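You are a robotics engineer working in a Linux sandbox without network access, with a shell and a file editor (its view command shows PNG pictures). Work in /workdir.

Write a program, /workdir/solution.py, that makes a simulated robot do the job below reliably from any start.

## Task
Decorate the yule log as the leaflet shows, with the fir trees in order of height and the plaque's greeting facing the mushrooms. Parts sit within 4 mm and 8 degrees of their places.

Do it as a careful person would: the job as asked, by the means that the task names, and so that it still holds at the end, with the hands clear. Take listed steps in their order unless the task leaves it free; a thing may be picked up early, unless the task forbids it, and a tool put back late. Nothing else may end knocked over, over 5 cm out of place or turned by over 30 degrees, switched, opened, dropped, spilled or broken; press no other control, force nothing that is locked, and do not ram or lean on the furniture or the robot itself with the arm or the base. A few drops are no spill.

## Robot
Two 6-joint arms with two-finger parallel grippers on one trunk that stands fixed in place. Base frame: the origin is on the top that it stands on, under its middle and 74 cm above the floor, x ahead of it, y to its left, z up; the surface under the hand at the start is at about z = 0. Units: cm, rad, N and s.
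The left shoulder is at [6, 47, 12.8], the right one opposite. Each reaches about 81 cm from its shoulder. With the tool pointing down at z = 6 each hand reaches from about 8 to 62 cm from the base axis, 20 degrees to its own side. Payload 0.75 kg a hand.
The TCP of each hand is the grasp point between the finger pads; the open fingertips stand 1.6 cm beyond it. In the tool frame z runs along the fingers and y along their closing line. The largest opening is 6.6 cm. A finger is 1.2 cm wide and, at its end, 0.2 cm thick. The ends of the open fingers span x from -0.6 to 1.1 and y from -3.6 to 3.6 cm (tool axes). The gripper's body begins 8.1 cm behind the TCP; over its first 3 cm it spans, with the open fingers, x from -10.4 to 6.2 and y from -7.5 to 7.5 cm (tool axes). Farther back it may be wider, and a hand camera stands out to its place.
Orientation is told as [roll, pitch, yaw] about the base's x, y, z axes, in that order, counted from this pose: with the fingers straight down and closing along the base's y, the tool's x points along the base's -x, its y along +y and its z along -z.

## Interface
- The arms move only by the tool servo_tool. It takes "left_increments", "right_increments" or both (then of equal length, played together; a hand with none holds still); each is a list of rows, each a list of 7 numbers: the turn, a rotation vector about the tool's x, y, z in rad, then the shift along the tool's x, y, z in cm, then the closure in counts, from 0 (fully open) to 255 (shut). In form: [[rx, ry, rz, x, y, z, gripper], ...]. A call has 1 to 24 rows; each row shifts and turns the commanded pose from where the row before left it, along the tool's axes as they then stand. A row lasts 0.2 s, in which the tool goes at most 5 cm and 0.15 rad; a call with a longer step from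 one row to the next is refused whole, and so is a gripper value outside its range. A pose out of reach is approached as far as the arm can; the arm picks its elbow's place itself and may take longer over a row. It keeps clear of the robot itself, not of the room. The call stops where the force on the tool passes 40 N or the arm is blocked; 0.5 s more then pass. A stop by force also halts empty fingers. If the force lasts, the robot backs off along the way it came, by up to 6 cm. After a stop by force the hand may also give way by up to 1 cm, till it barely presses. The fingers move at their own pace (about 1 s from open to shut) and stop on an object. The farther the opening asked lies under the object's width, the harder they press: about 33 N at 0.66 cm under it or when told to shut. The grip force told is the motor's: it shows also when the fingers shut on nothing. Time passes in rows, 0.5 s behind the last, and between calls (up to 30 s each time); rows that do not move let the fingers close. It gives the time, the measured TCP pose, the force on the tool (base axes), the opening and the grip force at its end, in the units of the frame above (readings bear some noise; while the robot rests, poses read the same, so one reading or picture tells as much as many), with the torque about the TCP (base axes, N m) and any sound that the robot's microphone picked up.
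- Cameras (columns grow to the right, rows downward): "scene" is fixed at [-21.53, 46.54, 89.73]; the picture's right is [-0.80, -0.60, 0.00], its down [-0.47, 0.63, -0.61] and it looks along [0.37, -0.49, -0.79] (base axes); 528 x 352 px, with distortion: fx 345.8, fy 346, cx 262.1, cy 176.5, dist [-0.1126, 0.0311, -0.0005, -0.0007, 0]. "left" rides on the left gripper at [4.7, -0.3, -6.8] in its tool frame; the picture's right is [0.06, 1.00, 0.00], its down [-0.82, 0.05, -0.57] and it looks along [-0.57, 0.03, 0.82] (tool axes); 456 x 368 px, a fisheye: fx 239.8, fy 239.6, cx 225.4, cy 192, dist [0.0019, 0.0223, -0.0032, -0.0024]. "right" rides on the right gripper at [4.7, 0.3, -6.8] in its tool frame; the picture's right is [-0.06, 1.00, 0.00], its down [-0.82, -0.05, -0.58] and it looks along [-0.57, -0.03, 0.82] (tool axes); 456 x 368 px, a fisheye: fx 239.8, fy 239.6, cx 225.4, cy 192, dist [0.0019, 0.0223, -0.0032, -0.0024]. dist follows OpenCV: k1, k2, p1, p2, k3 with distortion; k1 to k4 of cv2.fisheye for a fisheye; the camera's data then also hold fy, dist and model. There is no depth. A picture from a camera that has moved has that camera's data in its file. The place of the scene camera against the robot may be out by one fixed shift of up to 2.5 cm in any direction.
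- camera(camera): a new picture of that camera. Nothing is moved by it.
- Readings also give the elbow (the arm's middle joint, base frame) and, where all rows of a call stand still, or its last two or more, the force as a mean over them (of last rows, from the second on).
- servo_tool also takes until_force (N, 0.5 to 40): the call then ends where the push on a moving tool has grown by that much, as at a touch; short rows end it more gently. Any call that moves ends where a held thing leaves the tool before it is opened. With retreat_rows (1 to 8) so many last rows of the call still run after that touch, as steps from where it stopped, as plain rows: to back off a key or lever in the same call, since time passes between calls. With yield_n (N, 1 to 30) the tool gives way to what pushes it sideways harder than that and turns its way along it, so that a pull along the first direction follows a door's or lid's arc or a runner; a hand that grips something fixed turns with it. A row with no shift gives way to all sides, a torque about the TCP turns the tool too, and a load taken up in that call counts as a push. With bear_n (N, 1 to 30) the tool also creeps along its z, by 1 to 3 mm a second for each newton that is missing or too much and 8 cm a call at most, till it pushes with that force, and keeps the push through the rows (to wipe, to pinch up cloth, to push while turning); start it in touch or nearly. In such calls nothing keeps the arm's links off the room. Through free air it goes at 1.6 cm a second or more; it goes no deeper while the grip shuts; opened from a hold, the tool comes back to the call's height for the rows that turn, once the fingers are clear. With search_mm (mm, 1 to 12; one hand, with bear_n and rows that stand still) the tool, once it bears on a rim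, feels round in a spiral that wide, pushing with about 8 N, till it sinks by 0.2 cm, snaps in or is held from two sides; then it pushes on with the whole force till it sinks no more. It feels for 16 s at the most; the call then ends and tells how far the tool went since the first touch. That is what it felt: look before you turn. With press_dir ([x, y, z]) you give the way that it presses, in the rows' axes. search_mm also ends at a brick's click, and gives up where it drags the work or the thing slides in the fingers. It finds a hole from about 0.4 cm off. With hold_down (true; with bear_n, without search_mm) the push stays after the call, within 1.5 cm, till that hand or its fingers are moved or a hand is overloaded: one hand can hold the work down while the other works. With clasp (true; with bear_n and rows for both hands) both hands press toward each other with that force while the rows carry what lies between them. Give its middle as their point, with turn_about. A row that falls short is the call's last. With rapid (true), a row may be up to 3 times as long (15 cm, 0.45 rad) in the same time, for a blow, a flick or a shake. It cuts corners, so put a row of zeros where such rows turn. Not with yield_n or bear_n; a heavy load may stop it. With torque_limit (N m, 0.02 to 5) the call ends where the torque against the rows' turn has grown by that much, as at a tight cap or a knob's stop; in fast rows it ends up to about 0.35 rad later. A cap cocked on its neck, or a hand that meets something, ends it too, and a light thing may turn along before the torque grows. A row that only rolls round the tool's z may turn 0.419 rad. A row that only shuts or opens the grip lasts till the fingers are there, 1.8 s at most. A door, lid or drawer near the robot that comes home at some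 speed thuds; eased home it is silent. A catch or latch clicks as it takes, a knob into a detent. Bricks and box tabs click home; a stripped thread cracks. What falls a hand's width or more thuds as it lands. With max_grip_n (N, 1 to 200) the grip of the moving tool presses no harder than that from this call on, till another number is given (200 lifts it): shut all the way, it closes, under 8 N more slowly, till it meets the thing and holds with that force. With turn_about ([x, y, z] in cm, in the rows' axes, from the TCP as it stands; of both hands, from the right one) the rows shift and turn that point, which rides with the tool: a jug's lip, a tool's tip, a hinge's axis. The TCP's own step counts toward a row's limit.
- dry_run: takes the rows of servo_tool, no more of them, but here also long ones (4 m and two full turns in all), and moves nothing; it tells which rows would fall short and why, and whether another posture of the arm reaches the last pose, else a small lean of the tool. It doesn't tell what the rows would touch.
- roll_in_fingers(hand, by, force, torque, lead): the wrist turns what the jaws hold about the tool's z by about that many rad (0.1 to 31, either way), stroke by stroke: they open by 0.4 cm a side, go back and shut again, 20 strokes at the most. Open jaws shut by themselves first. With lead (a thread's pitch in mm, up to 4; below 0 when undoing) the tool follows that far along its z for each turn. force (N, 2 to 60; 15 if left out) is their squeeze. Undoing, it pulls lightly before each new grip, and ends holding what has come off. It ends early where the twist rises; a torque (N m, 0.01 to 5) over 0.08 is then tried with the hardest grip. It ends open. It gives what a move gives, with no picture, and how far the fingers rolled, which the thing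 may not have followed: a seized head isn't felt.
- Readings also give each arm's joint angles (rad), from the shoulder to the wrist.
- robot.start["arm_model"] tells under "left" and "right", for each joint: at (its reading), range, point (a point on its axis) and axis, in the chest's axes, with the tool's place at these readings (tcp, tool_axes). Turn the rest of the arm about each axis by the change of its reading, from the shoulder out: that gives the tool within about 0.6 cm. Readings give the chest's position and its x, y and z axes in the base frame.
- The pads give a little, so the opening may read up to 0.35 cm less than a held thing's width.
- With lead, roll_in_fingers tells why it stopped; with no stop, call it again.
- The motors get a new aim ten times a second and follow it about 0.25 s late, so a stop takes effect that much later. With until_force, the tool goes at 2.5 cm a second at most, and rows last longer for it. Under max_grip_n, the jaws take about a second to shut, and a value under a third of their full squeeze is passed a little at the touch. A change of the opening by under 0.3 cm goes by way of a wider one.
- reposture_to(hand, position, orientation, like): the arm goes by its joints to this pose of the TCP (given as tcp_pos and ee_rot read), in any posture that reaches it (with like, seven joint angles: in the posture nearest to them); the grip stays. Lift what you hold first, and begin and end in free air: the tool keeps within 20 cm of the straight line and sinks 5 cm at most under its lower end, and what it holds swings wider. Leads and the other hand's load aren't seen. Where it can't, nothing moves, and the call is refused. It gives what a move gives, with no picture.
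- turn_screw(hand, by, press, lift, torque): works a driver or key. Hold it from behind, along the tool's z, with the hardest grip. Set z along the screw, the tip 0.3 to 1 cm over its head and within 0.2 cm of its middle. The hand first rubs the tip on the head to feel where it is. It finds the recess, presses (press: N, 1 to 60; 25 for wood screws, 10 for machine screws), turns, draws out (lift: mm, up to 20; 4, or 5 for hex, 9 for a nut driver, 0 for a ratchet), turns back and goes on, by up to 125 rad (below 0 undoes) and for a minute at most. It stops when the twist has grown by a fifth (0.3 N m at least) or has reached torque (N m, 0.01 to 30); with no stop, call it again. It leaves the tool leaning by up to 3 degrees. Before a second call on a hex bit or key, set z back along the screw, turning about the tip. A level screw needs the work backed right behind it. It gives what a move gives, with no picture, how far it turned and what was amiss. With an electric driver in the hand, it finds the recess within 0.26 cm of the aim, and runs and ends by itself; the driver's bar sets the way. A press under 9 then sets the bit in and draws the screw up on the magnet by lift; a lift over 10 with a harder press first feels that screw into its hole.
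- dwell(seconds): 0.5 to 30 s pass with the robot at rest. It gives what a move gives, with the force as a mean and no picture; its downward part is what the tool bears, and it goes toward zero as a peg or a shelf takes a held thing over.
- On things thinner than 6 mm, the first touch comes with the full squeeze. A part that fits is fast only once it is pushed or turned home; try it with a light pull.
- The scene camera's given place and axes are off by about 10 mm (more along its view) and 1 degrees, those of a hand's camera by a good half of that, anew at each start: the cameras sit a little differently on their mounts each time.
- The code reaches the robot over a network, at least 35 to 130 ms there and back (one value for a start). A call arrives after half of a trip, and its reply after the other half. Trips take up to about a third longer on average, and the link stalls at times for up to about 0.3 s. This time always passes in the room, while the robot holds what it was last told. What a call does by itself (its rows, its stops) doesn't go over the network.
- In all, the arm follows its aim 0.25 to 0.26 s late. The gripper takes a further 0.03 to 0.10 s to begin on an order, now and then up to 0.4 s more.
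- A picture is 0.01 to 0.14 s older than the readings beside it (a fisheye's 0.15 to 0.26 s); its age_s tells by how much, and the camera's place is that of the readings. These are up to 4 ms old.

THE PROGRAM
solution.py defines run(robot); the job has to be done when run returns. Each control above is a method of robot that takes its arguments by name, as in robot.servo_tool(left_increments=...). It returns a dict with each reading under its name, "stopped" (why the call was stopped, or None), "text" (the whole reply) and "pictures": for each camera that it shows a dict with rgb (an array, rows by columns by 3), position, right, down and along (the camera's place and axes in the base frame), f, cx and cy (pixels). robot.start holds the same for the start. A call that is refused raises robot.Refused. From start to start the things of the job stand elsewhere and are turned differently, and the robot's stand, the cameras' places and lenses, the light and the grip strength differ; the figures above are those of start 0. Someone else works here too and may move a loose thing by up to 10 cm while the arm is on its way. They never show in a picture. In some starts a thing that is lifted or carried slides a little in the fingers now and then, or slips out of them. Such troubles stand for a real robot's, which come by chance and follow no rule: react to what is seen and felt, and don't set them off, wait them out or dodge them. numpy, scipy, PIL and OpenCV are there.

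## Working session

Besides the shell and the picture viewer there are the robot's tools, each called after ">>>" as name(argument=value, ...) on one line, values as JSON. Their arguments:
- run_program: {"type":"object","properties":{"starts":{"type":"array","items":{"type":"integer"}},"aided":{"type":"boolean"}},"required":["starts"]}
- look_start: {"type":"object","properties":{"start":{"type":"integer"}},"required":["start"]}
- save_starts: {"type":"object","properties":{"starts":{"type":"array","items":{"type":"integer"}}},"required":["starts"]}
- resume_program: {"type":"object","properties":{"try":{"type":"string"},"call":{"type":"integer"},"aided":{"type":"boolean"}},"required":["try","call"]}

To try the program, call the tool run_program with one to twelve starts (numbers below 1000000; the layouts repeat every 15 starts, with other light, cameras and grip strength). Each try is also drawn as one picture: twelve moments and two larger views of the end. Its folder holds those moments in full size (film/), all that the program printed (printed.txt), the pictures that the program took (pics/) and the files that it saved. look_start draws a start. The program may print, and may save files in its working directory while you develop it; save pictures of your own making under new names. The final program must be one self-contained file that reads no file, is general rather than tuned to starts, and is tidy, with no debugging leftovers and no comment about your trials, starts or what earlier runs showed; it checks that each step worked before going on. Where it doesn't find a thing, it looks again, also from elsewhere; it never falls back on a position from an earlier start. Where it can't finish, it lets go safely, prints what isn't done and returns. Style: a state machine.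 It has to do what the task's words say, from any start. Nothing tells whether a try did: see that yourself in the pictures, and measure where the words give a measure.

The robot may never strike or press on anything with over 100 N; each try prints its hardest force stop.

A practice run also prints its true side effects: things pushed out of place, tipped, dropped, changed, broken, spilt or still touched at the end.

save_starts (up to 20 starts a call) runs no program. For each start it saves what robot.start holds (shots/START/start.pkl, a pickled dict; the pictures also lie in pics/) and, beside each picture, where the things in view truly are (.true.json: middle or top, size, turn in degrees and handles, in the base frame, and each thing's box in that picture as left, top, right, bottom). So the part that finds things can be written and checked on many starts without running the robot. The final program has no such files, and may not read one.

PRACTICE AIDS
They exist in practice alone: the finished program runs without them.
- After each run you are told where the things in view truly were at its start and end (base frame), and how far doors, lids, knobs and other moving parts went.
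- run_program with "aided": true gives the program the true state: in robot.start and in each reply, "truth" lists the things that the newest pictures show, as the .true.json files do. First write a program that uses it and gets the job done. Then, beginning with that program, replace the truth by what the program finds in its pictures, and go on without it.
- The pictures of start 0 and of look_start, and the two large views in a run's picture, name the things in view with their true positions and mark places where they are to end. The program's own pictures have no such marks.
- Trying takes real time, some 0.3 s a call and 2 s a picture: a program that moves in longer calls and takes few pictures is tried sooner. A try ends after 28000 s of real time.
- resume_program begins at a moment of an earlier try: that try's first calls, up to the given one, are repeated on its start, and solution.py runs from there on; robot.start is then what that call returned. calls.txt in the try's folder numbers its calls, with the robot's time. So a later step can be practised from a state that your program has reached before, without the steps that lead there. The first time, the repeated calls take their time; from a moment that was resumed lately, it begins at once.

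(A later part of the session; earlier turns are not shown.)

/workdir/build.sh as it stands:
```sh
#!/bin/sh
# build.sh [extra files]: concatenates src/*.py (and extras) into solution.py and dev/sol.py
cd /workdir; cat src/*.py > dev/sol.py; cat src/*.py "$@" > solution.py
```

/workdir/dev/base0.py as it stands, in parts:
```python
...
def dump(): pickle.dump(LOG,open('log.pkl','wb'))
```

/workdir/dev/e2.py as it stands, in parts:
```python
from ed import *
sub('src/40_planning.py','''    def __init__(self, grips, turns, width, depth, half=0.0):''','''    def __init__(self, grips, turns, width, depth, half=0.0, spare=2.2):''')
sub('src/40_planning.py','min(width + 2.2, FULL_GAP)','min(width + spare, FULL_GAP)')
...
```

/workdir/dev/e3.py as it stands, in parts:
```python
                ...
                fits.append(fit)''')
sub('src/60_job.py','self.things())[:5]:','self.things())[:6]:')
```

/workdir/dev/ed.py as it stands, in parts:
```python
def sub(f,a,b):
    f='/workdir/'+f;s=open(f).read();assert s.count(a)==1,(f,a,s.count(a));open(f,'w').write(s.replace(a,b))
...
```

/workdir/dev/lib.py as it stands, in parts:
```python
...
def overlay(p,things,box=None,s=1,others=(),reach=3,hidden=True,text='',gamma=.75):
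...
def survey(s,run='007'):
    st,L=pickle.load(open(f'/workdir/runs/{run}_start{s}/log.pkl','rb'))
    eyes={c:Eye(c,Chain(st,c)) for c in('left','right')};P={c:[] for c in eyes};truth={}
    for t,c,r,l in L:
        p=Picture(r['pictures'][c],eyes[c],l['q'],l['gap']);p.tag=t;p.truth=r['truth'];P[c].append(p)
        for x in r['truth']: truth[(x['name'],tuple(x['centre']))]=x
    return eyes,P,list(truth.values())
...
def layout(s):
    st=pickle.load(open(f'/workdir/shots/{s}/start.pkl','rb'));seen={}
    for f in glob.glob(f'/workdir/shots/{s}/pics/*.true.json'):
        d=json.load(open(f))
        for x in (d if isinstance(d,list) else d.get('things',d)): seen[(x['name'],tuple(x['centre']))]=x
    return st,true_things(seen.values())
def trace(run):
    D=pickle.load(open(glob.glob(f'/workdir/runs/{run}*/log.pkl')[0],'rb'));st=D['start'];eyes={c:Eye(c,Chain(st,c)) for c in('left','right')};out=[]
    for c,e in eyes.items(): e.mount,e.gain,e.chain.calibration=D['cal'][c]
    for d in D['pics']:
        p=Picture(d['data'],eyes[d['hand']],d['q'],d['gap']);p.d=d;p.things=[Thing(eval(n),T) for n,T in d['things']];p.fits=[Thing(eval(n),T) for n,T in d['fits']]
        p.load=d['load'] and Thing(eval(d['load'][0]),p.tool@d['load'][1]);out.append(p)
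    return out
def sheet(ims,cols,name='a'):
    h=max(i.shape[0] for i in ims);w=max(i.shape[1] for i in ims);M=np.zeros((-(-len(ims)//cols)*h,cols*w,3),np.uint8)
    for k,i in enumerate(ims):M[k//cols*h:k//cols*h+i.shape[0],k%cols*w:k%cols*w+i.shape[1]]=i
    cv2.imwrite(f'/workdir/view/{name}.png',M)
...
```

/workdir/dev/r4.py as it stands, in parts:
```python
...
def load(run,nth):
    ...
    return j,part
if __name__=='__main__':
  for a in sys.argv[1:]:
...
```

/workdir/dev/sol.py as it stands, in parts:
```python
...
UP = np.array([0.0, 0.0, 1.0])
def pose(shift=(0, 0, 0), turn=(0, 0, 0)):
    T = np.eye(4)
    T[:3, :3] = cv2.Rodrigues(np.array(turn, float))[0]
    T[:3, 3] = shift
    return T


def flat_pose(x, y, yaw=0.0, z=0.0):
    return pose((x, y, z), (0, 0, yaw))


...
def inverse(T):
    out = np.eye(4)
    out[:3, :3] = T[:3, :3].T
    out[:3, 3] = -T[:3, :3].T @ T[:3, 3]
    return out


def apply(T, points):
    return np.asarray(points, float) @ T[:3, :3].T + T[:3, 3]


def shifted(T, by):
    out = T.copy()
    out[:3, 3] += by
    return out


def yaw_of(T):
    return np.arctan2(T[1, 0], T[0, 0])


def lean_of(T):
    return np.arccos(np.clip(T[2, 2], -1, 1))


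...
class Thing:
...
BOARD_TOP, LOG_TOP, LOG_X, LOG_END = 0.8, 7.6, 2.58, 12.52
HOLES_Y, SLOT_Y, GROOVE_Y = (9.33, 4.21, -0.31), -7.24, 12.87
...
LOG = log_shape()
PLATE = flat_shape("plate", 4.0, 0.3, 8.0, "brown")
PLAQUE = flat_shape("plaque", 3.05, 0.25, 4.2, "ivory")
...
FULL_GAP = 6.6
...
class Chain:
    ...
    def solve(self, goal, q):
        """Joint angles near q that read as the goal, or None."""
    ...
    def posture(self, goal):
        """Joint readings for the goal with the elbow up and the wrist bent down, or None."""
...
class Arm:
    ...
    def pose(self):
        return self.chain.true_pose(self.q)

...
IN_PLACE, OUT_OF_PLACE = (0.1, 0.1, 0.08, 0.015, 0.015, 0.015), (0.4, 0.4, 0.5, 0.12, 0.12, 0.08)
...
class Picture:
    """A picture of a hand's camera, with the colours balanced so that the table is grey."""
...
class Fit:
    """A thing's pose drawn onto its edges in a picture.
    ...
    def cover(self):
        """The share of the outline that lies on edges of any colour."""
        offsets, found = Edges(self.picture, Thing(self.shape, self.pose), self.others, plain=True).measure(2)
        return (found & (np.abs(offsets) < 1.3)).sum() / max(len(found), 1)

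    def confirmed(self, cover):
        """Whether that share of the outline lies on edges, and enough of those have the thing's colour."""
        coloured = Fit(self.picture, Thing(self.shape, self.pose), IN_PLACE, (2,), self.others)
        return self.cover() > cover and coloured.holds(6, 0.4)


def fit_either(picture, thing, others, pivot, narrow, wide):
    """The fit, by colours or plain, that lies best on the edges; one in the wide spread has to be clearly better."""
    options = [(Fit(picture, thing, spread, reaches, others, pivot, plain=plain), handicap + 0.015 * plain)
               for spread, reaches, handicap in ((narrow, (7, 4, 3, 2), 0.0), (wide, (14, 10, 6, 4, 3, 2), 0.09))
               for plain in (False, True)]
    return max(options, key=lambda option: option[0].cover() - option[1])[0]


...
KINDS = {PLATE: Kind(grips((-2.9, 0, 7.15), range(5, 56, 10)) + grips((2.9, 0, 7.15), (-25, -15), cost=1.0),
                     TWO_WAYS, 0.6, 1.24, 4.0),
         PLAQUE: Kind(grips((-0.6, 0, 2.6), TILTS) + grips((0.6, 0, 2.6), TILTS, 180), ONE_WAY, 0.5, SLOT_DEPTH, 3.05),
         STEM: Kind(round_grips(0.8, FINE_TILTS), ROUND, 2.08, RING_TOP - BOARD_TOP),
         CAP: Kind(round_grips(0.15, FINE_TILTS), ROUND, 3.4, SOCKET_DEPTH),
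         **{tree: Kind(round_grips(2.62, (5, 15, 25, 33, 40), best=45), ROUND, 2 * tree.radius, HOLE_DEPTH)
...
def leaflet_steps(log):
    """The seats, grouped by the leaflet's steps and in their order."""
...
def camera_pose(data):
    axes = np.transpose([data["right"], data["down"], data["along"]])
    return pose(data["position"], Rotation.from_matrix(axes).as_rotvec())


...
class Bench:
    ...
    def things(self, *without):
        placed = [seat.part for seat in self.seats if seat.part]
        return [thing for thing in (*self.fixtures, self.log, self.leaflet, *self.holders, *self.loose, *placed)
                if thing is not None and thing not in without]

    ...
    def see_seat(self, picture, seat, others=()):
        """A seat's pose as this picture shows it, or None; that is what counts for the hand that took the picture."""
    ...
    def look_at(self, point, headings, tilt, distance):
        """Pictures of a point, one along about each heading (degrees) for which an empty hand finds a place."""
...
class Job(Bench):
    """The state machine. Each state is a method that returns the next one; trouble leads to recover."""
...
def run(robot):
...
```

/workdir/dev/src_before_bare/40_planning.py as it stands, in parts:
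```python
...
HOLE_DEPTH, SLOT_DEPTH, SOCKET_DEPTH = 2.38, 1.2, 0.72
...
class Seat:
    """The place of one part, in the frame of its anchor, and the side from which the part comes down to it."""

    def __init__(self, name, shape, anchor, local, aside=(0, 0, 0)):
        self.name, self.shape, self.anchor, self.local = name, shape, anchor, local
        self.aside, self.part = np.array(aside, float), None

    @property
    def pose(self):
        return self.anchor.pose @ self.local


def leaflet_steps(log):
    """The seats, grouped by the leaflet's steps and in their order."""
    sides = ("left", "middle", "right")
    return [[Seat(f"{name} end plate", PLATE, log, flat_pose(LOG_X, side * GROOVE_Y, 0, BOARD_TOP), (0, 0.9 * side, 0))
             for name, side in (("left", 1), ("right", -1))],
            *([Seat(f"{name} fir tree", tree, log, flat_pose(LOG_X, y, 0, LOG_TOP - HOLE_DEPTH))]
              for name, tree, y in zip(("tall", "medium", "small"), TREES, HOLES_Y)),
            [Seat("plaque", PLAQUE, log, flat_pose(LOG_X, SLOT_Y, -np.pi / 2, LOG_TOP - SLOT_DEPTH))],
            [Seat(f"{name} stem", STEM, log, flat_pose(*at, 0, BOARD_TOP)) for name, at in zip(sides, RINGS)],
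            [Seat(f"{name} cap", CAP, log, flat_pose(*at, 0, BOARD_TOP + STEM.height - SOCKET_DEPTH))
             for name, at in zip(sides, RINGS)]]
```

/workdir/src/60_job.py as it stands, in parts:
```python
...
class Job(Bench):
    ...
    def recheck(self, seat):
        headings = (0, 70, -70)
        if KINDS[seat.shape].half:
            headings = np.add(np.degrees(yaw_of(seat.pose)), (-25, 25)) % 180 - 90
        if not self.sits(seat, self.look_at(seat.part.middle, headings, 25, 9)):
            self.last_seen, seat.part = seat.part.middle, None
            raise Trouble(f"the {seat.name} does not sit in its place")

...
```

```bash
cd /workdir; cat src/20_arm.py | sed -n 1,110p
```

```text
# ---------------------------------------------------------------- the arms

JOINTS, BENDS = [0, 1, 3, 4, 5, 6], [1, 2, 4]
FULL_GAP = 6.6
ROW_SHIFT, ROW_TURN, ROWS_PER_CALL = 4.0, 0.13, 24
JOINT_STEP = 0.6e-3


class Chain:
    """Kinematics of one arm, with its calibration: six joint offsets and three sags."""

    def __init__(self, start, name):
        model = start["arm_model"][name]
        chest = np.array(start["chest position"])
        self.home = np.array(model["at"])[JOINTS]
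        self.limits = np.array(model["range"])[JOINTS]
        self.points = np.array(model["point"])[JOINTS] + chest
        self.axes = unit(np.array(model["axis"])[JOINTS])
        self.tool = pose(chest + model["tcp"], Rotation.from_matrix(np.transpose(model["tool_axes"])).as_rotvec())
        self.side, self.calibration = np.sign(self.points[0, 1]), np.zeros(9)
        self.screws = np.zeros((6, 4, 4))
        self.screws[:, :3, :3] = np.cross(np.eye(3), self.axes[:, None])
        self.screws[:, :3, 3] = np.cross(self.points, self.axes)

    def frames(self, q):
        """The tool's pose, and each joint's axis and point, at the joint angles q."""
        turns = (q - self.home)[:, None, None]
        links = np.eye(4) + np.sin(turns) * self.screws + (1 - np.cos(turns)) * self.screws @ self.screws
        links = np.array(list(itertools.accumulate(links, np.dot)))
        axes, points = ((links[:, :3, :3] @ vectors[..., None])[..., 0] for vectors in (self.axes, self.points))
        return links[5] @ self.tool, axes, points + links[:, :3, 3]

    def read_pose(self, q):
        return self.frames(q)[0]

    def burdens(self, q):
        """The moments, in kg m, of the arm's weight about the shoulder, the elbow and the wrist."""
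        T, axes, points = self.frames(q)
        masses = ((0.8, points[2]), (0.6, points[4]), (1.0, T[:3, 3] - 12 * T[:3, 2]))
        levers = np.array([sum(mass * (at - points[joint]) for mass, at in masses[k:]) for k, joint in enumerate(BENDS)])
        return (axes[BENDS, 0] * levers[:, 1] - axes[BENDS, 1] * levers[:, 0]) / 100

    def errors(self, q, calibration=None):
        """How far the joints truly stand from their readings q."""
        calibration = self.calibration if calibration is None else calibration
        out = calibration[:6].copy()
        out[BENDS] -= calibration[6:] * self.burdens(q)
        return out

    def true_pose(self, q, calibration=None):
        return self.read_pose(q + self.errors(q, calibration))

    def solve(self, goal, q):
        """Joint angles near q that read as the goal, or None."""
        q = np.array(q, float)
        weight = np.array([1, 1, 1, 20, 20, 20.0])
        for _ in range(40):
            T, axes, points = self.frames(q)
            miss = weight * np.r_[goal[:3, 3] - T[:3, 3], cv2.Rodrigues(goal[:3, :3] @ T[:3, :3].T)[0].ravel()]
            if np.abs(miss).max() < 1e-3:
                return q
            J = np.hstack([np.cross(axes, T[:3, 3] - points), axes]).T * weight[:, None]
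            step = np.linalg.solve(J.T @ J + 0.05 * np.eye(6), J.T @ miss)
            q += step * min(1.0, 0.4 / np.abs(step).max())
        return None

    def solve_true(self, goal, q):
        """Joint readings near q at which the tool truly is at the goal, or None."""
        true = self.solve(goal, q)
        return None if true is None else true - self.errors(true - self.calibration[:6])

    def posture(self, goal):
        """Joint readings for the goal with the elbow up and the wrist bent down, or None."""
        wrist = goal[:3, 3] - 20 * goal[:3, 2] - self.points[1]
        if np.linalg.norm(wrist) > 61:
            return None
        home = self.points[4] - self.points[1]
        waist = self.home[0] + self.axes[0, 2] * wrap(np.arctan2(wrist[1], wrist[0]) - np.arctan2(home[1], home[0]))
        q = np.array([waist, 0.0, 1.7, 0.0, 1.3, 0.0])
        T, axes, _ = self.frames(q)
        q[5] = np.arctan2(np.cross(T[:3, 1], goal[:3, 1]) @ axes[5], T[:3, 1] @ goal[:3, 1])
        q = self.solve_true(goal, q)
        if q is None:
            return None
        q[5] = wrap(q[5])
        return q if self.allows(q) and q[4] > 0.3 else None

    def viewpoint(self, x, y, z, heading, tilt):
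        """A pose given for the left arm, mirrored for the right one."""
        return tool_pose((x, y * self.side, z), heading * self.side, tilt)

    def allows(self, q, margin=0.06):
        return bool(np.all(q > self.limits[:, 0] + margin) and np.all(q < self.limits[:, 1] - margin) and q[2] > 0.38)


class Friction:
    """By how much each joint's aim must lead it: a bias, and a lag in the way that it moves. A Kalman filter."""

    LAG = np.array([1.8, 16.5, 6.0, 2.3, 4.0, 2.0]) * 1e-3
    SPREAD = np.array([(4, 6, 4, 4, 4, 4), (0.5, 3, 1.5, 0.7, 1, 0.7)]).T * 1e-3
    DRIFT = np.array([(1.5, 1.5, 1.5, 4, 3, 3), (0, 0.3, 0, 0, 0, 0)]).T * 1e-3
    NOISE = 2.5e-3

    def __init__(self, chain):
        self.chain = chain
        self.state = np.c_[np.zeros(6), self.LAG]
        self.doubt = np.square(self.SPREAD)[:, None] * np.eye(2)
```

```bash
cd /workdir/dev; cat > rp.py <<'E'
"replay of an untraced run's pictures: job after the survey, and all later pictures"
from lib import *
import glob,json,os
def replay(run):
    s=run.split('start')[1];st=pickle.load(open(f'/workdir/shots/{s}/start.pkl','rb'))
    class Fake: start=st
    job=Job(Fake());files=[f for f in sorted(glob.glob(f'/workdir/runs/{run}/pics/*.json')) if not os.path.basename(f).startswith('000')]
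    todo=list(files)
    def nxt(hand=None):
        f=todo.pop(0);d=json.load(open(f));d['rgb']=cv2.imread(f[:-4]+'png')[...,::-1]
        h=job.hands['right' in os.path.basename(f)];assert hand is None or hand is h
        T=camera_pose(d)@h.tool_from_camera;q=h.chain.posture(T);q=h.chain.solve(T,h.q if q is None else q)
        h.q=h.q if q is None else q
        p=Picture(d,h.eye,h.q,FULL_GAP);p.name=os.path.basename(f)[:-5];return p
    for h in job.hands: h.sweep=lambda v,h=h:nxt(h)
    while job.survey()==job.survey: pass
    return job,[nxt() for _ in list(todo)]
if __name__=='__main__':
    for r in sys.argv[1:]:
        job,P=replay(r)
        for p in job.pictures+P: p.layers={}
        for h in job.hands: del h.sweep; h.robot=None
        pickle.dump((job,P),open(f'/tmp/{r}.pkl','wb'));print(r,len(P),job.log.pose[:3,3])
E
for s in 130 132 133; do python rp.py 050_start$s & done; wait
cat > rp1.py <<'E'
from lib import *
for r in ('050_start130','050_start132','050_start133'):
    job,P=pickle.load(open(f'/tmp/{r}.pkl','rb'))
    print(r,' '.join(f"{i}:{p.name[:5]}({p.tool[0,3]:.0f},{p.tool[1,3]:.0f},{p.tool[2,3]:.0f})" for i,p in enumerate(P[:26])))
E
python rp1.py
```

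```text
050_start133 151 [16.62 -2.14  0.  ]
050_start132 159 [16.16 -2.19  0.  ]
050_start130 188 [16.41 -2.32  0.  ]
050_start130 0:058_l(19,32,13) 1:064_l(19,32,10) 2:068_l(19,32,9) 3:077_r(14,-4,25) 4:083_l(12,-5,19) 5:086_r(7,-13,23) 6:090_r(8,-11,20) 7:095_r(9,-10,19) 8:1000_(2,-18,2) 9:1004_(11,0,8) 10:1007_(12,0,7) 11:1018_(12,0,10) 12:1022_(2,-30,6) 13:1024_(2,-30,3) 14:1027_(2,-30,2) 15:1033_(12,-11,8) 16:1036_(12,-11,7) 17:103_r(15,-16,12) 18:1046_(12,-11,10) 19:1050_(12,8,21) 20:1054_(12,-13,20) 21:106_r(15,-16,11) 22:131_r(18,-19,14) 23:135_r(17,-12,14) 24:141_l(13,26,13) 25:144_l(13,27,10)
050_start132 0:057_l(15,27,13) 1:060_l(15,27,10) 2:064_l(15,27,9) 3:070_r(14,-13,25) 4:076_l(11,-4,20) 5:079_r(6,-12,24) 6:083_r(8,-11,21) 7:086_r(8,-10,20) 8:094_r(15,-16,12) 9:097_r(15,-15,11) 10:117_r(18,-19,14) 11:122_r(17,-12,14) 12:132_r(17,-17,19) 13:137_r(21,-16,19) 14:141_r(18,-13,19) 15:146_r(17,-21,11) 16:150_r(22,-20,11) 17:155_r(19,-16,11) 18:160_r(24,-15,11) 19:164_r(24,-12,11) 20:169_r(24,-10,11) 21:173_r(18,-22,19) 22:177_r(22,-21,19) 23:182_r(20,-17,19) 24:185_r(4,-22,19) 25:189_r(8,-21,19)
050_start133 0:056_l(16,30,13) 1:060_l(16,29,10) 2:063_l(16,29,9) 3:071_r(14,-14,25) 4:077_l(12,-4,20) 5:080_r(7,-12,23) 6:082_r(8,-11,21) 7:089_r(9,-10,20) 8:097_r(15,-16,12) 9:101_r(15,-15,11) 10:123_r(17,-19,14) 11:127_r(17,-12,14) 12:133_l(17,24,13) 13:135_l(17,24,10) 14:139_l(17,24,9) 15:142_l(15,11,12) 16:145_l(16,11,11) 17:166_l(18,7,14) 18:170_l(18,14,14) 19:180_l(17,9,19) 20:185_l(22,10,19) 21:188_l(19,13,19) 22:193_l(19,11,11) 23:197_l(22,13,12) 24:202_l(20,16,11) 25:207_l(18,18,19)
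```

```bash
cd /workdir/dev; sed -i "s|sorted(glob.glob(f'/workdir/runs/{run}/pics/\*.json'))|sorted(glob.glob(f'/workdir/runs/{run}/pics/*.json'),key=lambda f:int(os.path.basename(f).split('_')[0]))|" rp.py; for s in 130 132 133 124 125 126; do python rp.py 050_start$s & done; wait; for s in 127 128 129 131 134 135; do python rp.py 050_start$s & done; wait
cat > rp1.py <<'E'
from lib import *
ims=[]
for r,k,ns in (('050_start132',1,(10,11)),('050_start133',0,(17,18)),('050_start130',0,None)):
    job,P=pickle.load(open(f'/tmp/{r}.pkl','rb'))
    if ns is None:
        print(r,' '.join(f"{i}:{p.name[:5]}({p.tool[0,3]:.0f},{p.tool[1,3]:.0f},{p.tool[2,3]:.0f})" for i,p in enumerate(P[:100]) if p.tool[1,3]>4 and p.tool[1,3]<16 and 13<p.tool[2,3]<15.5))
        ns=[i for i,p in enumerate(P[:100]) if 4<p.tool[1,3]<16 and 13<p.tool[2,3]<15 and 16.5<p.tool[0,3]<19.5 and p.name[4]=='l'][:2]
    seat=job.steps[0][k];job.loose=[t for t in job.loose if t.shape is not PLATE];seat.part=Thing(PLATE,seat.pose)
    for n in ns:
        p=P[n];place=job.see_seat(p,seat)
        if place is None: print(r,n,'log not seen');ims.append(overlay(p,[job.log],None,1.1));continue
        part,others=Thing(PLATE,place),job.things(seat.part)
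        fit=fit_either(p,part,others,part.pose,IN_PLACE,OUT_OF_PLACE);off=inverse(part.pose)@fit.pose
        c=Fit(p,Thing(PLATE,fit.pose),IN_PLACE,(2,),others)
        print(r,n,'cover',round(fit.cover(),2),'col',c.matched,c.expected,'off',apply(off,(0,0,4))-(0,0,4),np.degrees(lean_of(off)).round(1),fit.expected)
        ims.append(overlay(p,[Thing(PLATE,fit.pose)],(part.middle,100,100),2.4,others,text=f'{r[-3:]} {n}'))
sheet(ims,3)
E
python rp1.py
```

```text
050_start133 151 [16.62 -2.14  0.  ]
050_start124 87 [16.8  -2.09  0.  ]
050_start126 83 [16.7   2.87  0.  ]
050_start125 90 [15.83 -2.35  0.  ]
050_start132 159 [16.16 -2.19  0.  ]
050_start130 188 [16.41 -2.32  0.  ]
050_start129 94 [16.46 -2.12  0.  ]
050_start135 89 [16.17 -2.25  0.  ]
050_start127 88 [16.   -2.17  0.  ]
050_start134 84 [16.18 -1.99  0.  ]
050_start128 87 [16.47 -2.18  0.  ]
050_start131 85 [16.93 -2.32  0.  ]
050_start132 10 cover 0.88 col 67 82 off [-0.04  0.06 -0.04] 0.3 82
050_start132 11 cover 1.0 col 71 71 off [-0.02 -0.02 -0.1 ] 0.1 71
050_start133 17 cover 1.0 col 73 73 off [-0.    0.03 -0.11] 0.1 75
050_start133 18 cover 0.99 col 59 87 off [-0.29  0.01  0.29] 5.5 88
050_start130 17:176_l(17,7,14) 18:180_l(17,14,14) 25:215_l(16,11,14) 30:250_l(17,7,14) 31:254_l(17,14,14) 55:364_l(7,9,15) 94:530_l(22,11,15)
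050_start130 17 cover 0.91 col 68 75 off [-0.    0.02 -0.12] 0.1 75
050_start130 18 cover 0.91 col 60 88 off [-0.02 -0.04 -0.07] 0.2 88
```

View /workdir/view/a.png

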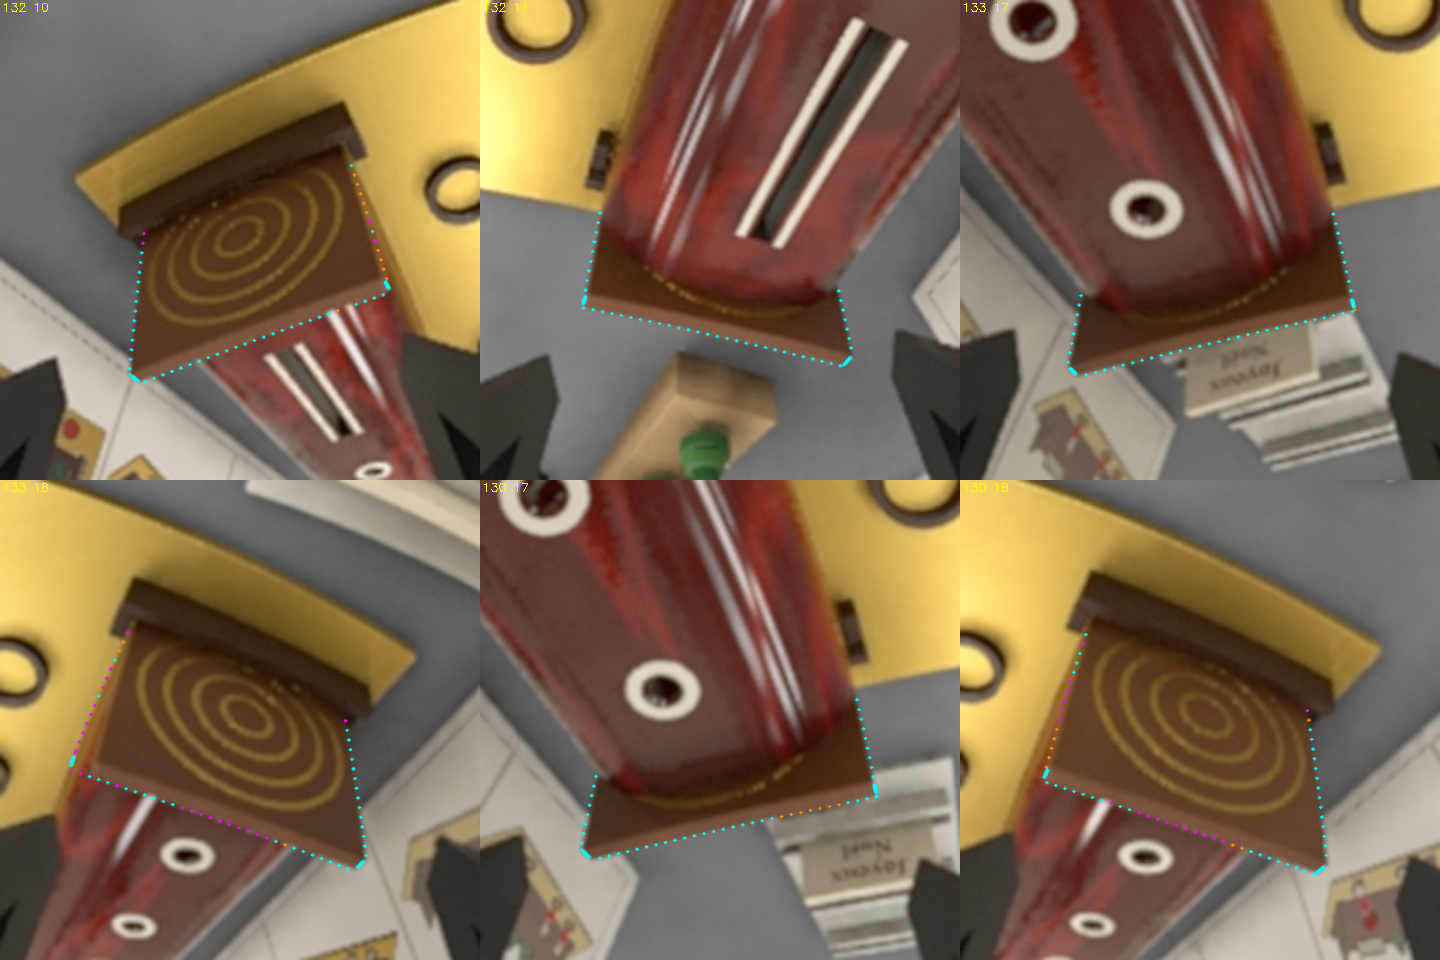

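```bash
cd /workdir/dev; cat > rp2.py <<'E'
from lib import *
import glob
from multiprocessing import Pool
def judge(p,place,shape,others):
    part=Thing(shape,place);mid=(0,0,shape.height/2)
    n=max((Fit(p,part,IN_PLACE,(7,4,3,2),others,place,plain=pl) for pl in (False,True)),key=Fit.cover)
    w=fit_either(p,part,others,place,IN_PLACE,OUT_OF_PLACE)
    def ok(f):
        off=inverse(place)@f.pose;return f.confirmed(.8) and np.linalg.norm(apply(off,mid)-mid)<.36 and lean_of(off)<.105
    return n.cover(),ok(n),ok(w),w.expected
def cases(r):
    out=[]
    if r.startswith('050'):
        job,P=pickle.load(open(f'/tmp/{r}.pkl','rb'));job.loose=[t for t in job.loose if t.shape is not PLATE]
        for seat in job.steps[0]:
            seat.part=Thing(PLATE,seat.pose)
            for p in P[:20]:
                l=apply(inverse(p.tool),seat.part.middle)
                if abs(l[2]-9)<.6 and np.hypot(l[0]+0,l[1])<1.5 and p.tool[2,3]>13:
                    place=job.see_seat(p,seat)
                    if place is not None: out.append((seat.name[:4],p,place,PLATE,job.things(seat.part),job.log.pose))
    else:
        for p in trace(r):
            if p.d['state']=='verify' and ('plate' in p.d['seat'] or 'plaque' in p.d['seat']):
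                shape=PLATE if 'plate' in p.d['seat'] else PLAQUE
                log=[f for f in p.fits if f.shape is LOG][-1]
                seat=[s for st in leaflet_steps(log) for s in st if s.name==p.d['seat']][0]
                others=[t for t in p.things if not(t.shape is shape and np.linalg.norm(t.middle-Thing(shape,seat.pose).middle)<2)]
                out.append((seat.name[:4],p,seat.pose,shape,others,log.pose))
    res=[]
    for name,p,place,shape,others,log in out:
        y=apply(inverse(log),p.pose[:3,3])[1];ys=apply(inverse(log),place[:3,3])[1]
        side='plaq' if shape is PLAQUE else 'outer' if abs(y)>abs(ys) else 'inner'
        h=shape.radius if 0 else KINDS[shape].half
        bad=[shifted(place,-.5*UP),place@pose((.5,0,0)),place@pose((-.5,0,0))]+[place@pose((s*h,0,0),(0,-s*.12,0))@pose((-s*h,0,0)) for s in(1,-1)]
        res.append((r,name,side,judge(p,place,shape,others),[judge(p,b,shape,others) for b in bad]))
    return res
if __name__=='__main__':
    R=[f.split('/')[3] for f in sorted(glob.glob('/workdir/runs/04[89]_*/log.pkl')+glob.glob('/workdir/runs/047_start58/log.pkl')+glob.glob('/workdir/runs/050_*/calls.txt'))]
    A=sum(Pool(6).map(cases,R),[]);pickle.dump(A,open('/tmp/A.pkl','wb'))
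    for side in('inner','outer','plaq'):
        B=[a for a in A if a[2]==side and not a[0].startswith('047')]
        print(side,len(B),'narrow cover',np.percentile([a[3][0] for a in B],[0,5,25,50]),'ok narrow',sum(a[3][1] for a in B),'ok wide',sum(a[3][2] for a in B),'exp',np.median([a[3][3] for a in B]))
        for k in range(5): print('   bad',k,'cover',np.percentile([a[4][k][0] for a in B],[50,90,100]),'ok narrow',sum(a[4][k][1] for a in B),'ok wide',sum(a[4][k][2] for a in B))
    for a in A:
        if a[0].startswith('047') or not a[3][1] or not a[3][2]: print(a[:4])
E
nproc; time python rp2.py
```

```text
2
inner 36 narrow cover [0.89 0.93 0.98 1.  ] ok narrow 36 ok wide 36 exp 76.0
   bad 0 cover [0.94 0.99 1.  ] ok narrow 35 ok wide 22
   bad 1 cover [0.6  0.99 1.  ] ok narrow 0 ok wide 0
   bad 2 cover [0.86 0.98 0.99] ok narrow 13 ok wide 7
   bad 3 cover [0.41 0.61 0.71] ok narrow 0 ok wide 0
   bad 4 cover [0.42 0.55 0.62] ok narrow 0 ok wide 0
outer 36 narrow cover [0.86 0.87 0.89 0.93] ok narrow 36 ok wide 36 exp 86.0
   bad 0 cover [0.88 0.92 0.94] ok narrow 36 ok wide 26
   bad 1 cover [0.77 0.95 0.96] ok narrow 1 ok wide 1
   bad 2 cover [0.88 0.92 0.94] ok narrow 28 ok wide 27
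   bad 3 cover [0.59 0.7  0.75] ok narrow 0 ok wide 0
   bad 4 cover [0.52 0.64 0.66] ok narrow 0 ok wide 0
plaq 24 narrow cover [0.97 0.98 0.98 1.  ] ok narrow 24 ok wide 24 exp 60.0
   bad 0 cover [0.87 0.98 1.  ] ok narrow 15 ok wide 8
   bad 1 cover [0.98 1.   1.  ] ok narrow 7 ok wide 4
   bad 2 cover [0.71 0.91 0.95] ok narrow 2 ok wide 0
   bad 3 cover [0.68 0.84 0.88] ok narrow 0 ok wide 0
   bad 4 cover [0.75 0.81 0.86] ok narrow 4 ok wide 0
('047_start58', 'righ', 'outer', (np.float64(0.45348837209302323), np.False_, np.False_, 102))
('047_start58', 'righ', 'inner', (np.float64(0.2987012987012987), np.False_, np.False_, 84))
('047_start58', 'righ', 'outer', (np.float64(0.9523809523809523), np.True_, np.True_, 84))
('047_start58', 'righ', 'inner', (np.float64(1.0), np.True_, np.True_, 84))
real	2m9.129s
user	3m49.809s
sys	0m8.653s
```

```bash
cd /workdir/dev; python - <<'E'
from ed import *
f='src/40_planning.py'
sub(f,'''    """The place of one part, in the frame of its anchor, and the side from which the part comes down to it."""

    def __init__(self, name, shape, anchor, local, aside=(0, 0, 0)):
        self.name, self.shape, self.anchor, self.local = name, shape, anchor, local
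        self.aside, self.part = np.array(aside, float), None
''','''    """The place of one part, in the frame of its anchor, the side from which the part comes down to it,
    and the headings (degrees) along which it is best seen there."""

    def __init__(self, name, shape, anchor, local, aside=(0, 0, 0), views=(0, 70, -70)):
        self.name, self.shape, self.anchor, self.local = name, shape, anchor, local
        self.aside, self.views, self.part = np.array(aside, float), np.array(views), None
''')
sub(f,'''flat_pose(LOG_X, side * GROOVE_Y, 0, BOARD_TOP), (0, 0.9 * side, 0))
             for name, side in (("left", 1), ("right", -1))],''','''flat_pose(LOG_X, side * GROOVE_Y, 0, BOARD_TOP), (0, 0.9 * side, 0),
                  (65 * side, 85 * side)) for name, side in (("left", 1), ("right", -1))],''')
sub(f,'''flat_pose(LOG_X, SLOT_Y, -np.pi / 2, LOG_TOP - SLOT_DEPTH))],''','''flat_pose(LOG_X, SLOT_Y, -np.pi / 2, LOG_TOP - SLOT_DEPTH), views=(-25, 25))],''')
sub('src/60_job.py','''        headings = (0, 70, -70)
        if KINDS[seat.shape].half:
            headings = np.add(np.degrees(yaw_of(seat.pose)), (-25, 25)) % 180 - 90
''','''        headings = seat.views + np.degrees(yaw_of(self.log.pose))
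''')
E
cd ..; ./build.sh; cd dev; cat > rp3.py <<'E'
from lib import *
for s in (124,126,130,133,135):
    job,P=pickle.load(open(f'/tmp/050_start{s}.pkl','rb'))
    job.steps=leaflet_steps(job.log);job.seats=[x for st in job.steps for x in st]
    for full in (0,1):
        for seat in job.seats[:2] if not full else job.seats: seat.part=Thing(seat.shape,seat.pose)
        job.loose=[t for t in job.loose if t.shape is not PLATE and not full]
        out=[]
        job.rest=lambda h:None
        def travel(h,v): out.append(f"{h.name[0]}({v[0,3]:.0f},{v[1,3]:.0f},{v[2,3]:.0f})")
        job.travel=travel
        for h in job.hands: h.set_gap=lambda g:None;h.look=lambda:None
        for seat in job.seats[:2]+job.seats[5:6]*full:
            job.look_at(seat.part.middle,seat.views+np.degrees(yaw_of(job.log.pose)),25,9);out.append('|')
        print(s,full,' '.join(out))
E
python rp3.py
```

```text
124 0 l(18,7,14) l(19,7,14) | r(18,-11,14) r(19,-11,14) |
124 1 l(18,7,14) l(19,7,14) | r(18,-11,14) r(19,-11,14) | r(16,-8,18) r(16,-11,18) |
126 0 l(18,12,14) l(19,12,14) | r(18,-6,14) r(19,-6,14) |
126 1 l(18,12,14) l(19,12,14) | r(18,-6,14) r(19,-6,14) | r(16,-3,18) r(16,-6,18) |
130 0 l(17,7,14) l(19,7,14) | r(17,-12,14) r(19,-11,14) |
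130 1 l(17,7,14) l(19,7,14) | r(17,-12,14) r(19,-11,14) | r(15,-8,18) r(15,-11,18) |
133 0 l(18,7,14) l(19,7,14) | r(17,-11,14) r(19,-11,14) |
133 1 l(18,7,14) l(19,7,14) | r(17,-11,14) r(19,-11,14) | r(16,-8,18) r(16,-11,18) |
135 0 l(17,7,14) l(18,7,14) | r(17,-11,14) r(18,-11,14) |
135 1 l(17,7,14) l(18,7,14) | r(17,-11,14) r(18,-11,14) | r(15,-8,18) r(15,-11,18) |
```

```bash
cd /workdir; awk '/== fetch right stem/{f=1} f&&/== verify right stem/{exit} f' runs/049_start85/trace.txt | grep -v "    fit" | cut -c1-170 | head -70; sed -n 128,232p src/20_arm.py
```

```text
== fetch right stem cpu 54 t 619.2
  move right 8 by [  2.63 -22.68   8.37] miss mm [-0.43  2.67 -0.39] deg 0.8
  move left 12 by [-16.09 -25.6  -18.93] miss mm [ 1.1  -1.27  0.82] deg 1.2
  pic 64 left tcp [1.81 8.15 7.18] gap 4.28 believed [1.83 8.09 1.64] truth stem [2.0, 8.3, 1.7] yaw 123.0 tilt 0
  !! ["left hand out of reach, approached as far as the arm can: row 7 (row 7: the arm would meet the robot's body; short by 0.4 cm and 0.017 rad)"]
  move left 2 by [ 0.2   0.17 -3.11] miss mm [ 0.57  0.56 -2.55] deg 0.9
## TROUBLE fetch right stem the left arm was stopped: out of reach
== recover right stem cpu 54 t 641.7
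  move left 1 by [0. 0. 0.] miss mm [ 0.16  0.21 -0.19] deg 0.1
  move left 6 by [-0.  -0.   4.5] miss mm [ 1.54  1.9  -5.26] deg 0.7
  move left 11 by [15.71 24.61 17.18] miss mm [ 3.01 -0.12 -2.45] deg 1.0
  move right 1 by [0. 0. 0.] miss mm [-0.2  0.1  0.5] deg 0.2
== choose right stem cpu 54 t 655.0
== search left stem cpu 54 t 655.0
  move left 12 by [-15.08 -24.73  -6.7 ] miss mm [-1.68 -0.18  0.78] deg 0.4
  pic 65 left tcp [ 3.12  9.23 19.14] gap 6.57
  move left 20 by [ 1.21 -2.05 -0.2 ] miss mm [0.73 0.49 0.82] deg 0.2
  pic 66 left tcp [ 4.4   7.25 19.07] gap 6.57
  move left 12 by [-3.04  3.46 -0.13] miss mm [ 0.08 -1.43 -1.31] deg 0.3
  pic 67 left tcp [ 1.33 10.62 18.84] gap 6.57
  move left 11 by [ 1.5  18.44 -7.69] miss mm [ 1.67 -1.04  0.45] deg 0.8
  pic 68 left tcp [ 3.02 28.99 11.17] gap 6.57
  move left 22 by [ 5.23  1.03 -0.02] miss mm [-1.01 -0.89 -0.15] deg 0.5
  pic 69 left tcp [ 8.14 30.   11.13] gap 6.57
  move left 12 by [-2.97  1.66  0.51] miss mm [ 1.04  0.91 -0.66] deg 0.3
  pic 70 left tcp [ 5.22 31.79 11.6 ] gap 6.57
== choose left stem cpu 67 t 718.2
== fetch right stem cpu 78 t 718.2
  move left 10 by [ -2.94 -22.85  -4.76] miss mm [-4.14  2.19 -0.78] deg 0.8
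  pic 71 left tcp [1.86 9.23 6.81] gap 4.28 believed [1.9  8.27 1.64] truth stem [2.0, 8.3, 1.7] yaw 123.0 tilt 0
  move left 2 by [ 0.58 -0.35 -2.92] miss mm [-3.26 -2.01  0.71] deg 0.4
  move left 1 by [ 0.33  0.2  -0.07] miss mm [-0.68 -0.79  1.01] deg 0.2
  move left 1 by [ 0.07  0.08 -0.1 ] miss mm [-0.23  1.23 -1.16] deg 0.2
  move left 1 by [ 0.02 -0.12  0.12] miss mm [-0.72  1.25 -0.14] deg 0.4
  pic 72 left tcp [2.35 8.98 3.89] gap 4.28 believed [2.06 8.2  1.69] truth stem [2.0, 8.3, 1.7] yaw 123.0 tilt 0
  move left 1 by [ 0.11 -0.11 -1.51] miss mm [-0.68 -0.31  0.59] deg 0.4
  pic 73 left tcp [2.38 8.85 2.43] gap 1.93 believed [2.02 8.23 1.67] truth stem [2.0, 8.3, 1.7] yaw 123.0 tilt 0
  move left 3 by [ 0.   -0.    1.76] miss mm [-0.44  0.44 -1.1 ] deg 0.4
== carry right stem cpu 78 t 758.7
  !! ["left hand out of reach, approached as far as the arm can: row 4 (row 4: the arm would meet the robot's body; short by 0.5 cm and 0.035 rad)"]
  move left 27 by [  8.58 -19.9    1.32] miss mm [-0.04  1.67  7.15] deg 3.1
## TROUBLE carry right stem the left arm was stopped: out of reach
== recover right stem cpu 79 t 771.4
  move right 1 by [0. 0. 0.] miss mm [-0.01  0.1   0.9 ] deg 0.2
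  move left 2 by [-0.    0.    1.56] miss mm [-0.3  -2.53 -2.37] deg 0.6
  move left 6 by [-0.   0.   4.5] miss mm [-0.29  0.36  2.2 ] deg 0.3
  move left 25 by [-9.03 20.29 -8.78] miss mm [ 2.65  2.04 -3.05] deg 0.4
  move left 1 by [-0.27 -0.2  -0.25] miss mm [ 0.26  1.15 -1.13] deg 0.3
  move left 1 by [-0.03 -0.11 -0.25] miss mm [-0.06 -0.57 -0.01] deg 0.2
  move left 1 by [ 0.01  0.06 -0.25] miss mm [0.18 0.41 0.17] deg 0.1
  move left 1 by [-0.02 -0.04 -0.14] miss mm [-0.61 -0.34  0.44] deg 0.3
  move left 1 by [ 0.06  0.03 -0.04] miss mm [-0.    1.32 -1.5 ] deg 0.4
  move left 1 by [ 0.   -0.13  0.15] miss mm [-0.2  -0.8   1.92] deg 0.5
  move left 2 by [ 0.02  0.08 -0.31] miss mm [ 0.05  0.3  -0.11] deg 0.2
  move left 2 by [-0.01 -0.03 -0.3 ] miss mm [ 0.08  0.76 -0.95] deg 0.6
  move left 1 by [-0.01 -0.08 -0.22] miss mm [ 0.34 -0.32 -0.57] deg 0.4
  move left 2 by [-0.03  0.03 -0.26] miss mm [-0.65 -0.33  1.72] deg 0.3
  move left 1 by [0. 0. 0.] miss mm [-0.01  0.09  0.01] deg 0.1
  move left 6 by [-0.  -0.   4.5] miss mm [ 0.9   1.68 -2.69] deg 0.5
  move left 12 by [15.35 24.43 17.74] miss mm [ 2.9  -1.23 -2.47] deg 0.6
== choose right stem cpu 79 t 825.8
== fetch left stem cpu 87 t 825.8
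  move right 15 by [-15.53  42.17 -19.15] miss mm [ 4.9  -0.    2.98] deg 0.6
  pic 74 right tcp [2.83 8.54 7.3 ] gap 4.23 believed [2.07 8.2  1.68] truth stem [1.9, 8.3, 1.7] yaw 122.0 tilt 0
  move right 2 by [-0.55 -0.18 -3.35] miss mm [2.4  0.22 0.04] deg 0.4
  move right 1 by [-0.24 -0.02 -0.  ] miss mm [ 0.9   0.   -3.15] deg 0.1
  move right 1 by [-0.09 -0.    0.32] miss mm [ 0.6   0.01 -1.36] deg 0.3
  move right 1 by [-0.06 -0.    0.14] miss mm [-0.    0.19 -2.24] deg 0.1
  pic 75 right tcp [2.25 8.46 3.72] gap 4.23 believed [1.96 8.1  1.67] truth stem [1.9, 8.3, 1.7] yaw 122.0 tilt 0
  move right 1 by [ 0.08 -0.06 -1.31] miss mm [-1.04 -0.5   0.1 ] deg 0.2
    """Moves one arm to true poses, making up for the friction and softness of its joints."""

    def __init__(self, robot, name):
        self.robot, self.name = robot, name
        self.chain = Chain(robot.start, name)
        self.friction = Friction(self.chain)
        self.q = self.chain.home.copy()
        self.take(robot.start)
        self.aim = self.q.copy()
        self.closure = 0

    def take(self, reply):
        read = pose(reply[self.name + "_tcp_pos"], Rotation.from_euler("xyz", reply[self.name + "_ee_rot"]).as_rotvec())
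        angles = np.array(reply[self.name + "_joint angles"])[JOINTS]
        q = self.chain.solve(read @ TOOL_DOWN, angles)
        self.q = angles if q is None else q
        self.gap = reply[self.name + "_finger_gap"]

    @property
    def pose(self):
        return self.chain.true_pose(self.q)

    def line(self, goal, end=None, start=None, step=ROW_SHIFT):
        """Joint readings along a straight line to the goal; end is its posture where that is far off."""
        q = self.q if start is None else start
        end = self.chain.solve_true(goal, q) if end is None else end
        if end is None or not self.chain.allows(end, 0.02):
            return None
        first, origin = q, self.chain.true_pose(q)[:3, 3]
        count = int(np.ceil(max(np.linalg.norm(goal[:3, 3] - origin) / step, np.abs(end - q).max() / 0.2, 1)))
        path = []
        for share in np.arange(1, count) / count:
            T = self.chain.true_pose(first + share * (end - first))
            T[:3, 3] = origin + share * (goal[:3, 3] - origin)
            q = self.chain.solve_true(T, first + share * (end - first))
            if q is None or not self.chain.allows(q, 0.02):
                return None
            path.append(q)
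        return path + [end]

    def rows(self, aims):
        """Rows of servo_tool that lead from the present aim through the given ones."""
        rows, last = [], self.aim
        for aim in aims:
            for pieces in range(1, 40):
                poses = [self.chain.read_pose(last + (aim - last) * k / pieces) for k in range(pieces + 1)]
                steps = np.array([to_twist(inverse(a) @ b) for a, b in zip(poses, poses[1:])])
                if (np.linalg.norm(steps[:, :3], axis=1).max() < 4.9
                        and np.linalg.norm(steps[:, 3:], axis=1).max() < ROW_TURN):
                    break
            rows += [[*map(float, s[3:]), *map(float, s[:3]), self.closure] for s in steps]
            last = aim
        return rows

    def send(self, aims, **options):
        rows = self.rows(aims)
        for k in range(0, len(rows), ROWS_PER_CALL):
            reply = self.robot.servo_tool(**{self.name + "_increments": rows[k:k + ROWS_PER_CALL]}, **options)
            self.take(reply)
            if reply["stopped"] or "out of reach" in reply["text"]:
                self.aim, self.friction = self.q.copy(), Friction(self.chain)
                raise Trouble(f"the {self.name} arm was stopped: {reply['stopped'] or 'out of reach'}")
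        self.aim = aims[-1]

    def follow(self, path, free=True):
        """Goes through the joint readings of a path. In free air the joints' friction is learnt from it.

        The aims first take up the friction, and let go of it at the end, so that the arm does not creep on.
        """
        ways, way, last, start = [], np.zeros(6), self.q, self.q
        for q in path:
            moves = np.abs(q - last) > JOINT_STEP
            way, last = np.where(moves, np.sign(q - last), way), np.where(moves, q, last)
            ways.append(way)
        aims = [self.friction.aim(q, way) for q, way in zip(path, ways)]
        self.send([self.friction.aim(start, 0.7 * ways[0]), *aims, *3 * aims[-1:], self.friction.aim(path[-1], 0 * way)])
        if not free:
            return
        if np.linalg.norm(self.chain.read_pose(path[-1])[:3, 3] - self.chain.read_pose(self.q)[:3, 3]) > 2.2:
            raise Trouble(f"the {self.name} arm fell short")
        self.friction.learn(way, path[-1] - self.q, np.abs(self.q - start).max())

    def go(self, goal, step=ROW_SHIFT, free=True):
        path = self.line(goal, step=step)
        if path is None:
            raise Trouble(f"the {self.name} arm cannot reach its goal")
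        self.follow(path, free)

    def draw_off(self, by):
        """Shifts the tool by that much, or by as much of it as the arm reaches."""
        for share in (1.0, 0.6, 0.3):
            if path := self.line(shifted(self.pose, share * by), step=0.8):
                return self.follow(path)

    def settle(self, goal, within=0.12, tries=4):
        """Goes to the goal and corrects until the readings are that near to it."""
        for _ in range(tries):
            miss = to_twist(inverse(goal) @ self.pose)
            if np.linalg.norm(miss[:3]) < within and np.linalg.norm(miss[3:]) < 0.012 + within / 20:
                return
            self.go(goal, step=2.0)

    def set_gap(self, gap, **options):
        self.closure = int(round(255 * np.clip(1 - gap / FULL_GAP, 0, 1)))
        self.send([self.aim], **options)
```

```bash
cd /workdir; ./build.sh; cp solution.py dev/baseline6.py; python -c "import solution"; awk 'length>130' solution.py | wc -l
```

```text
0
```

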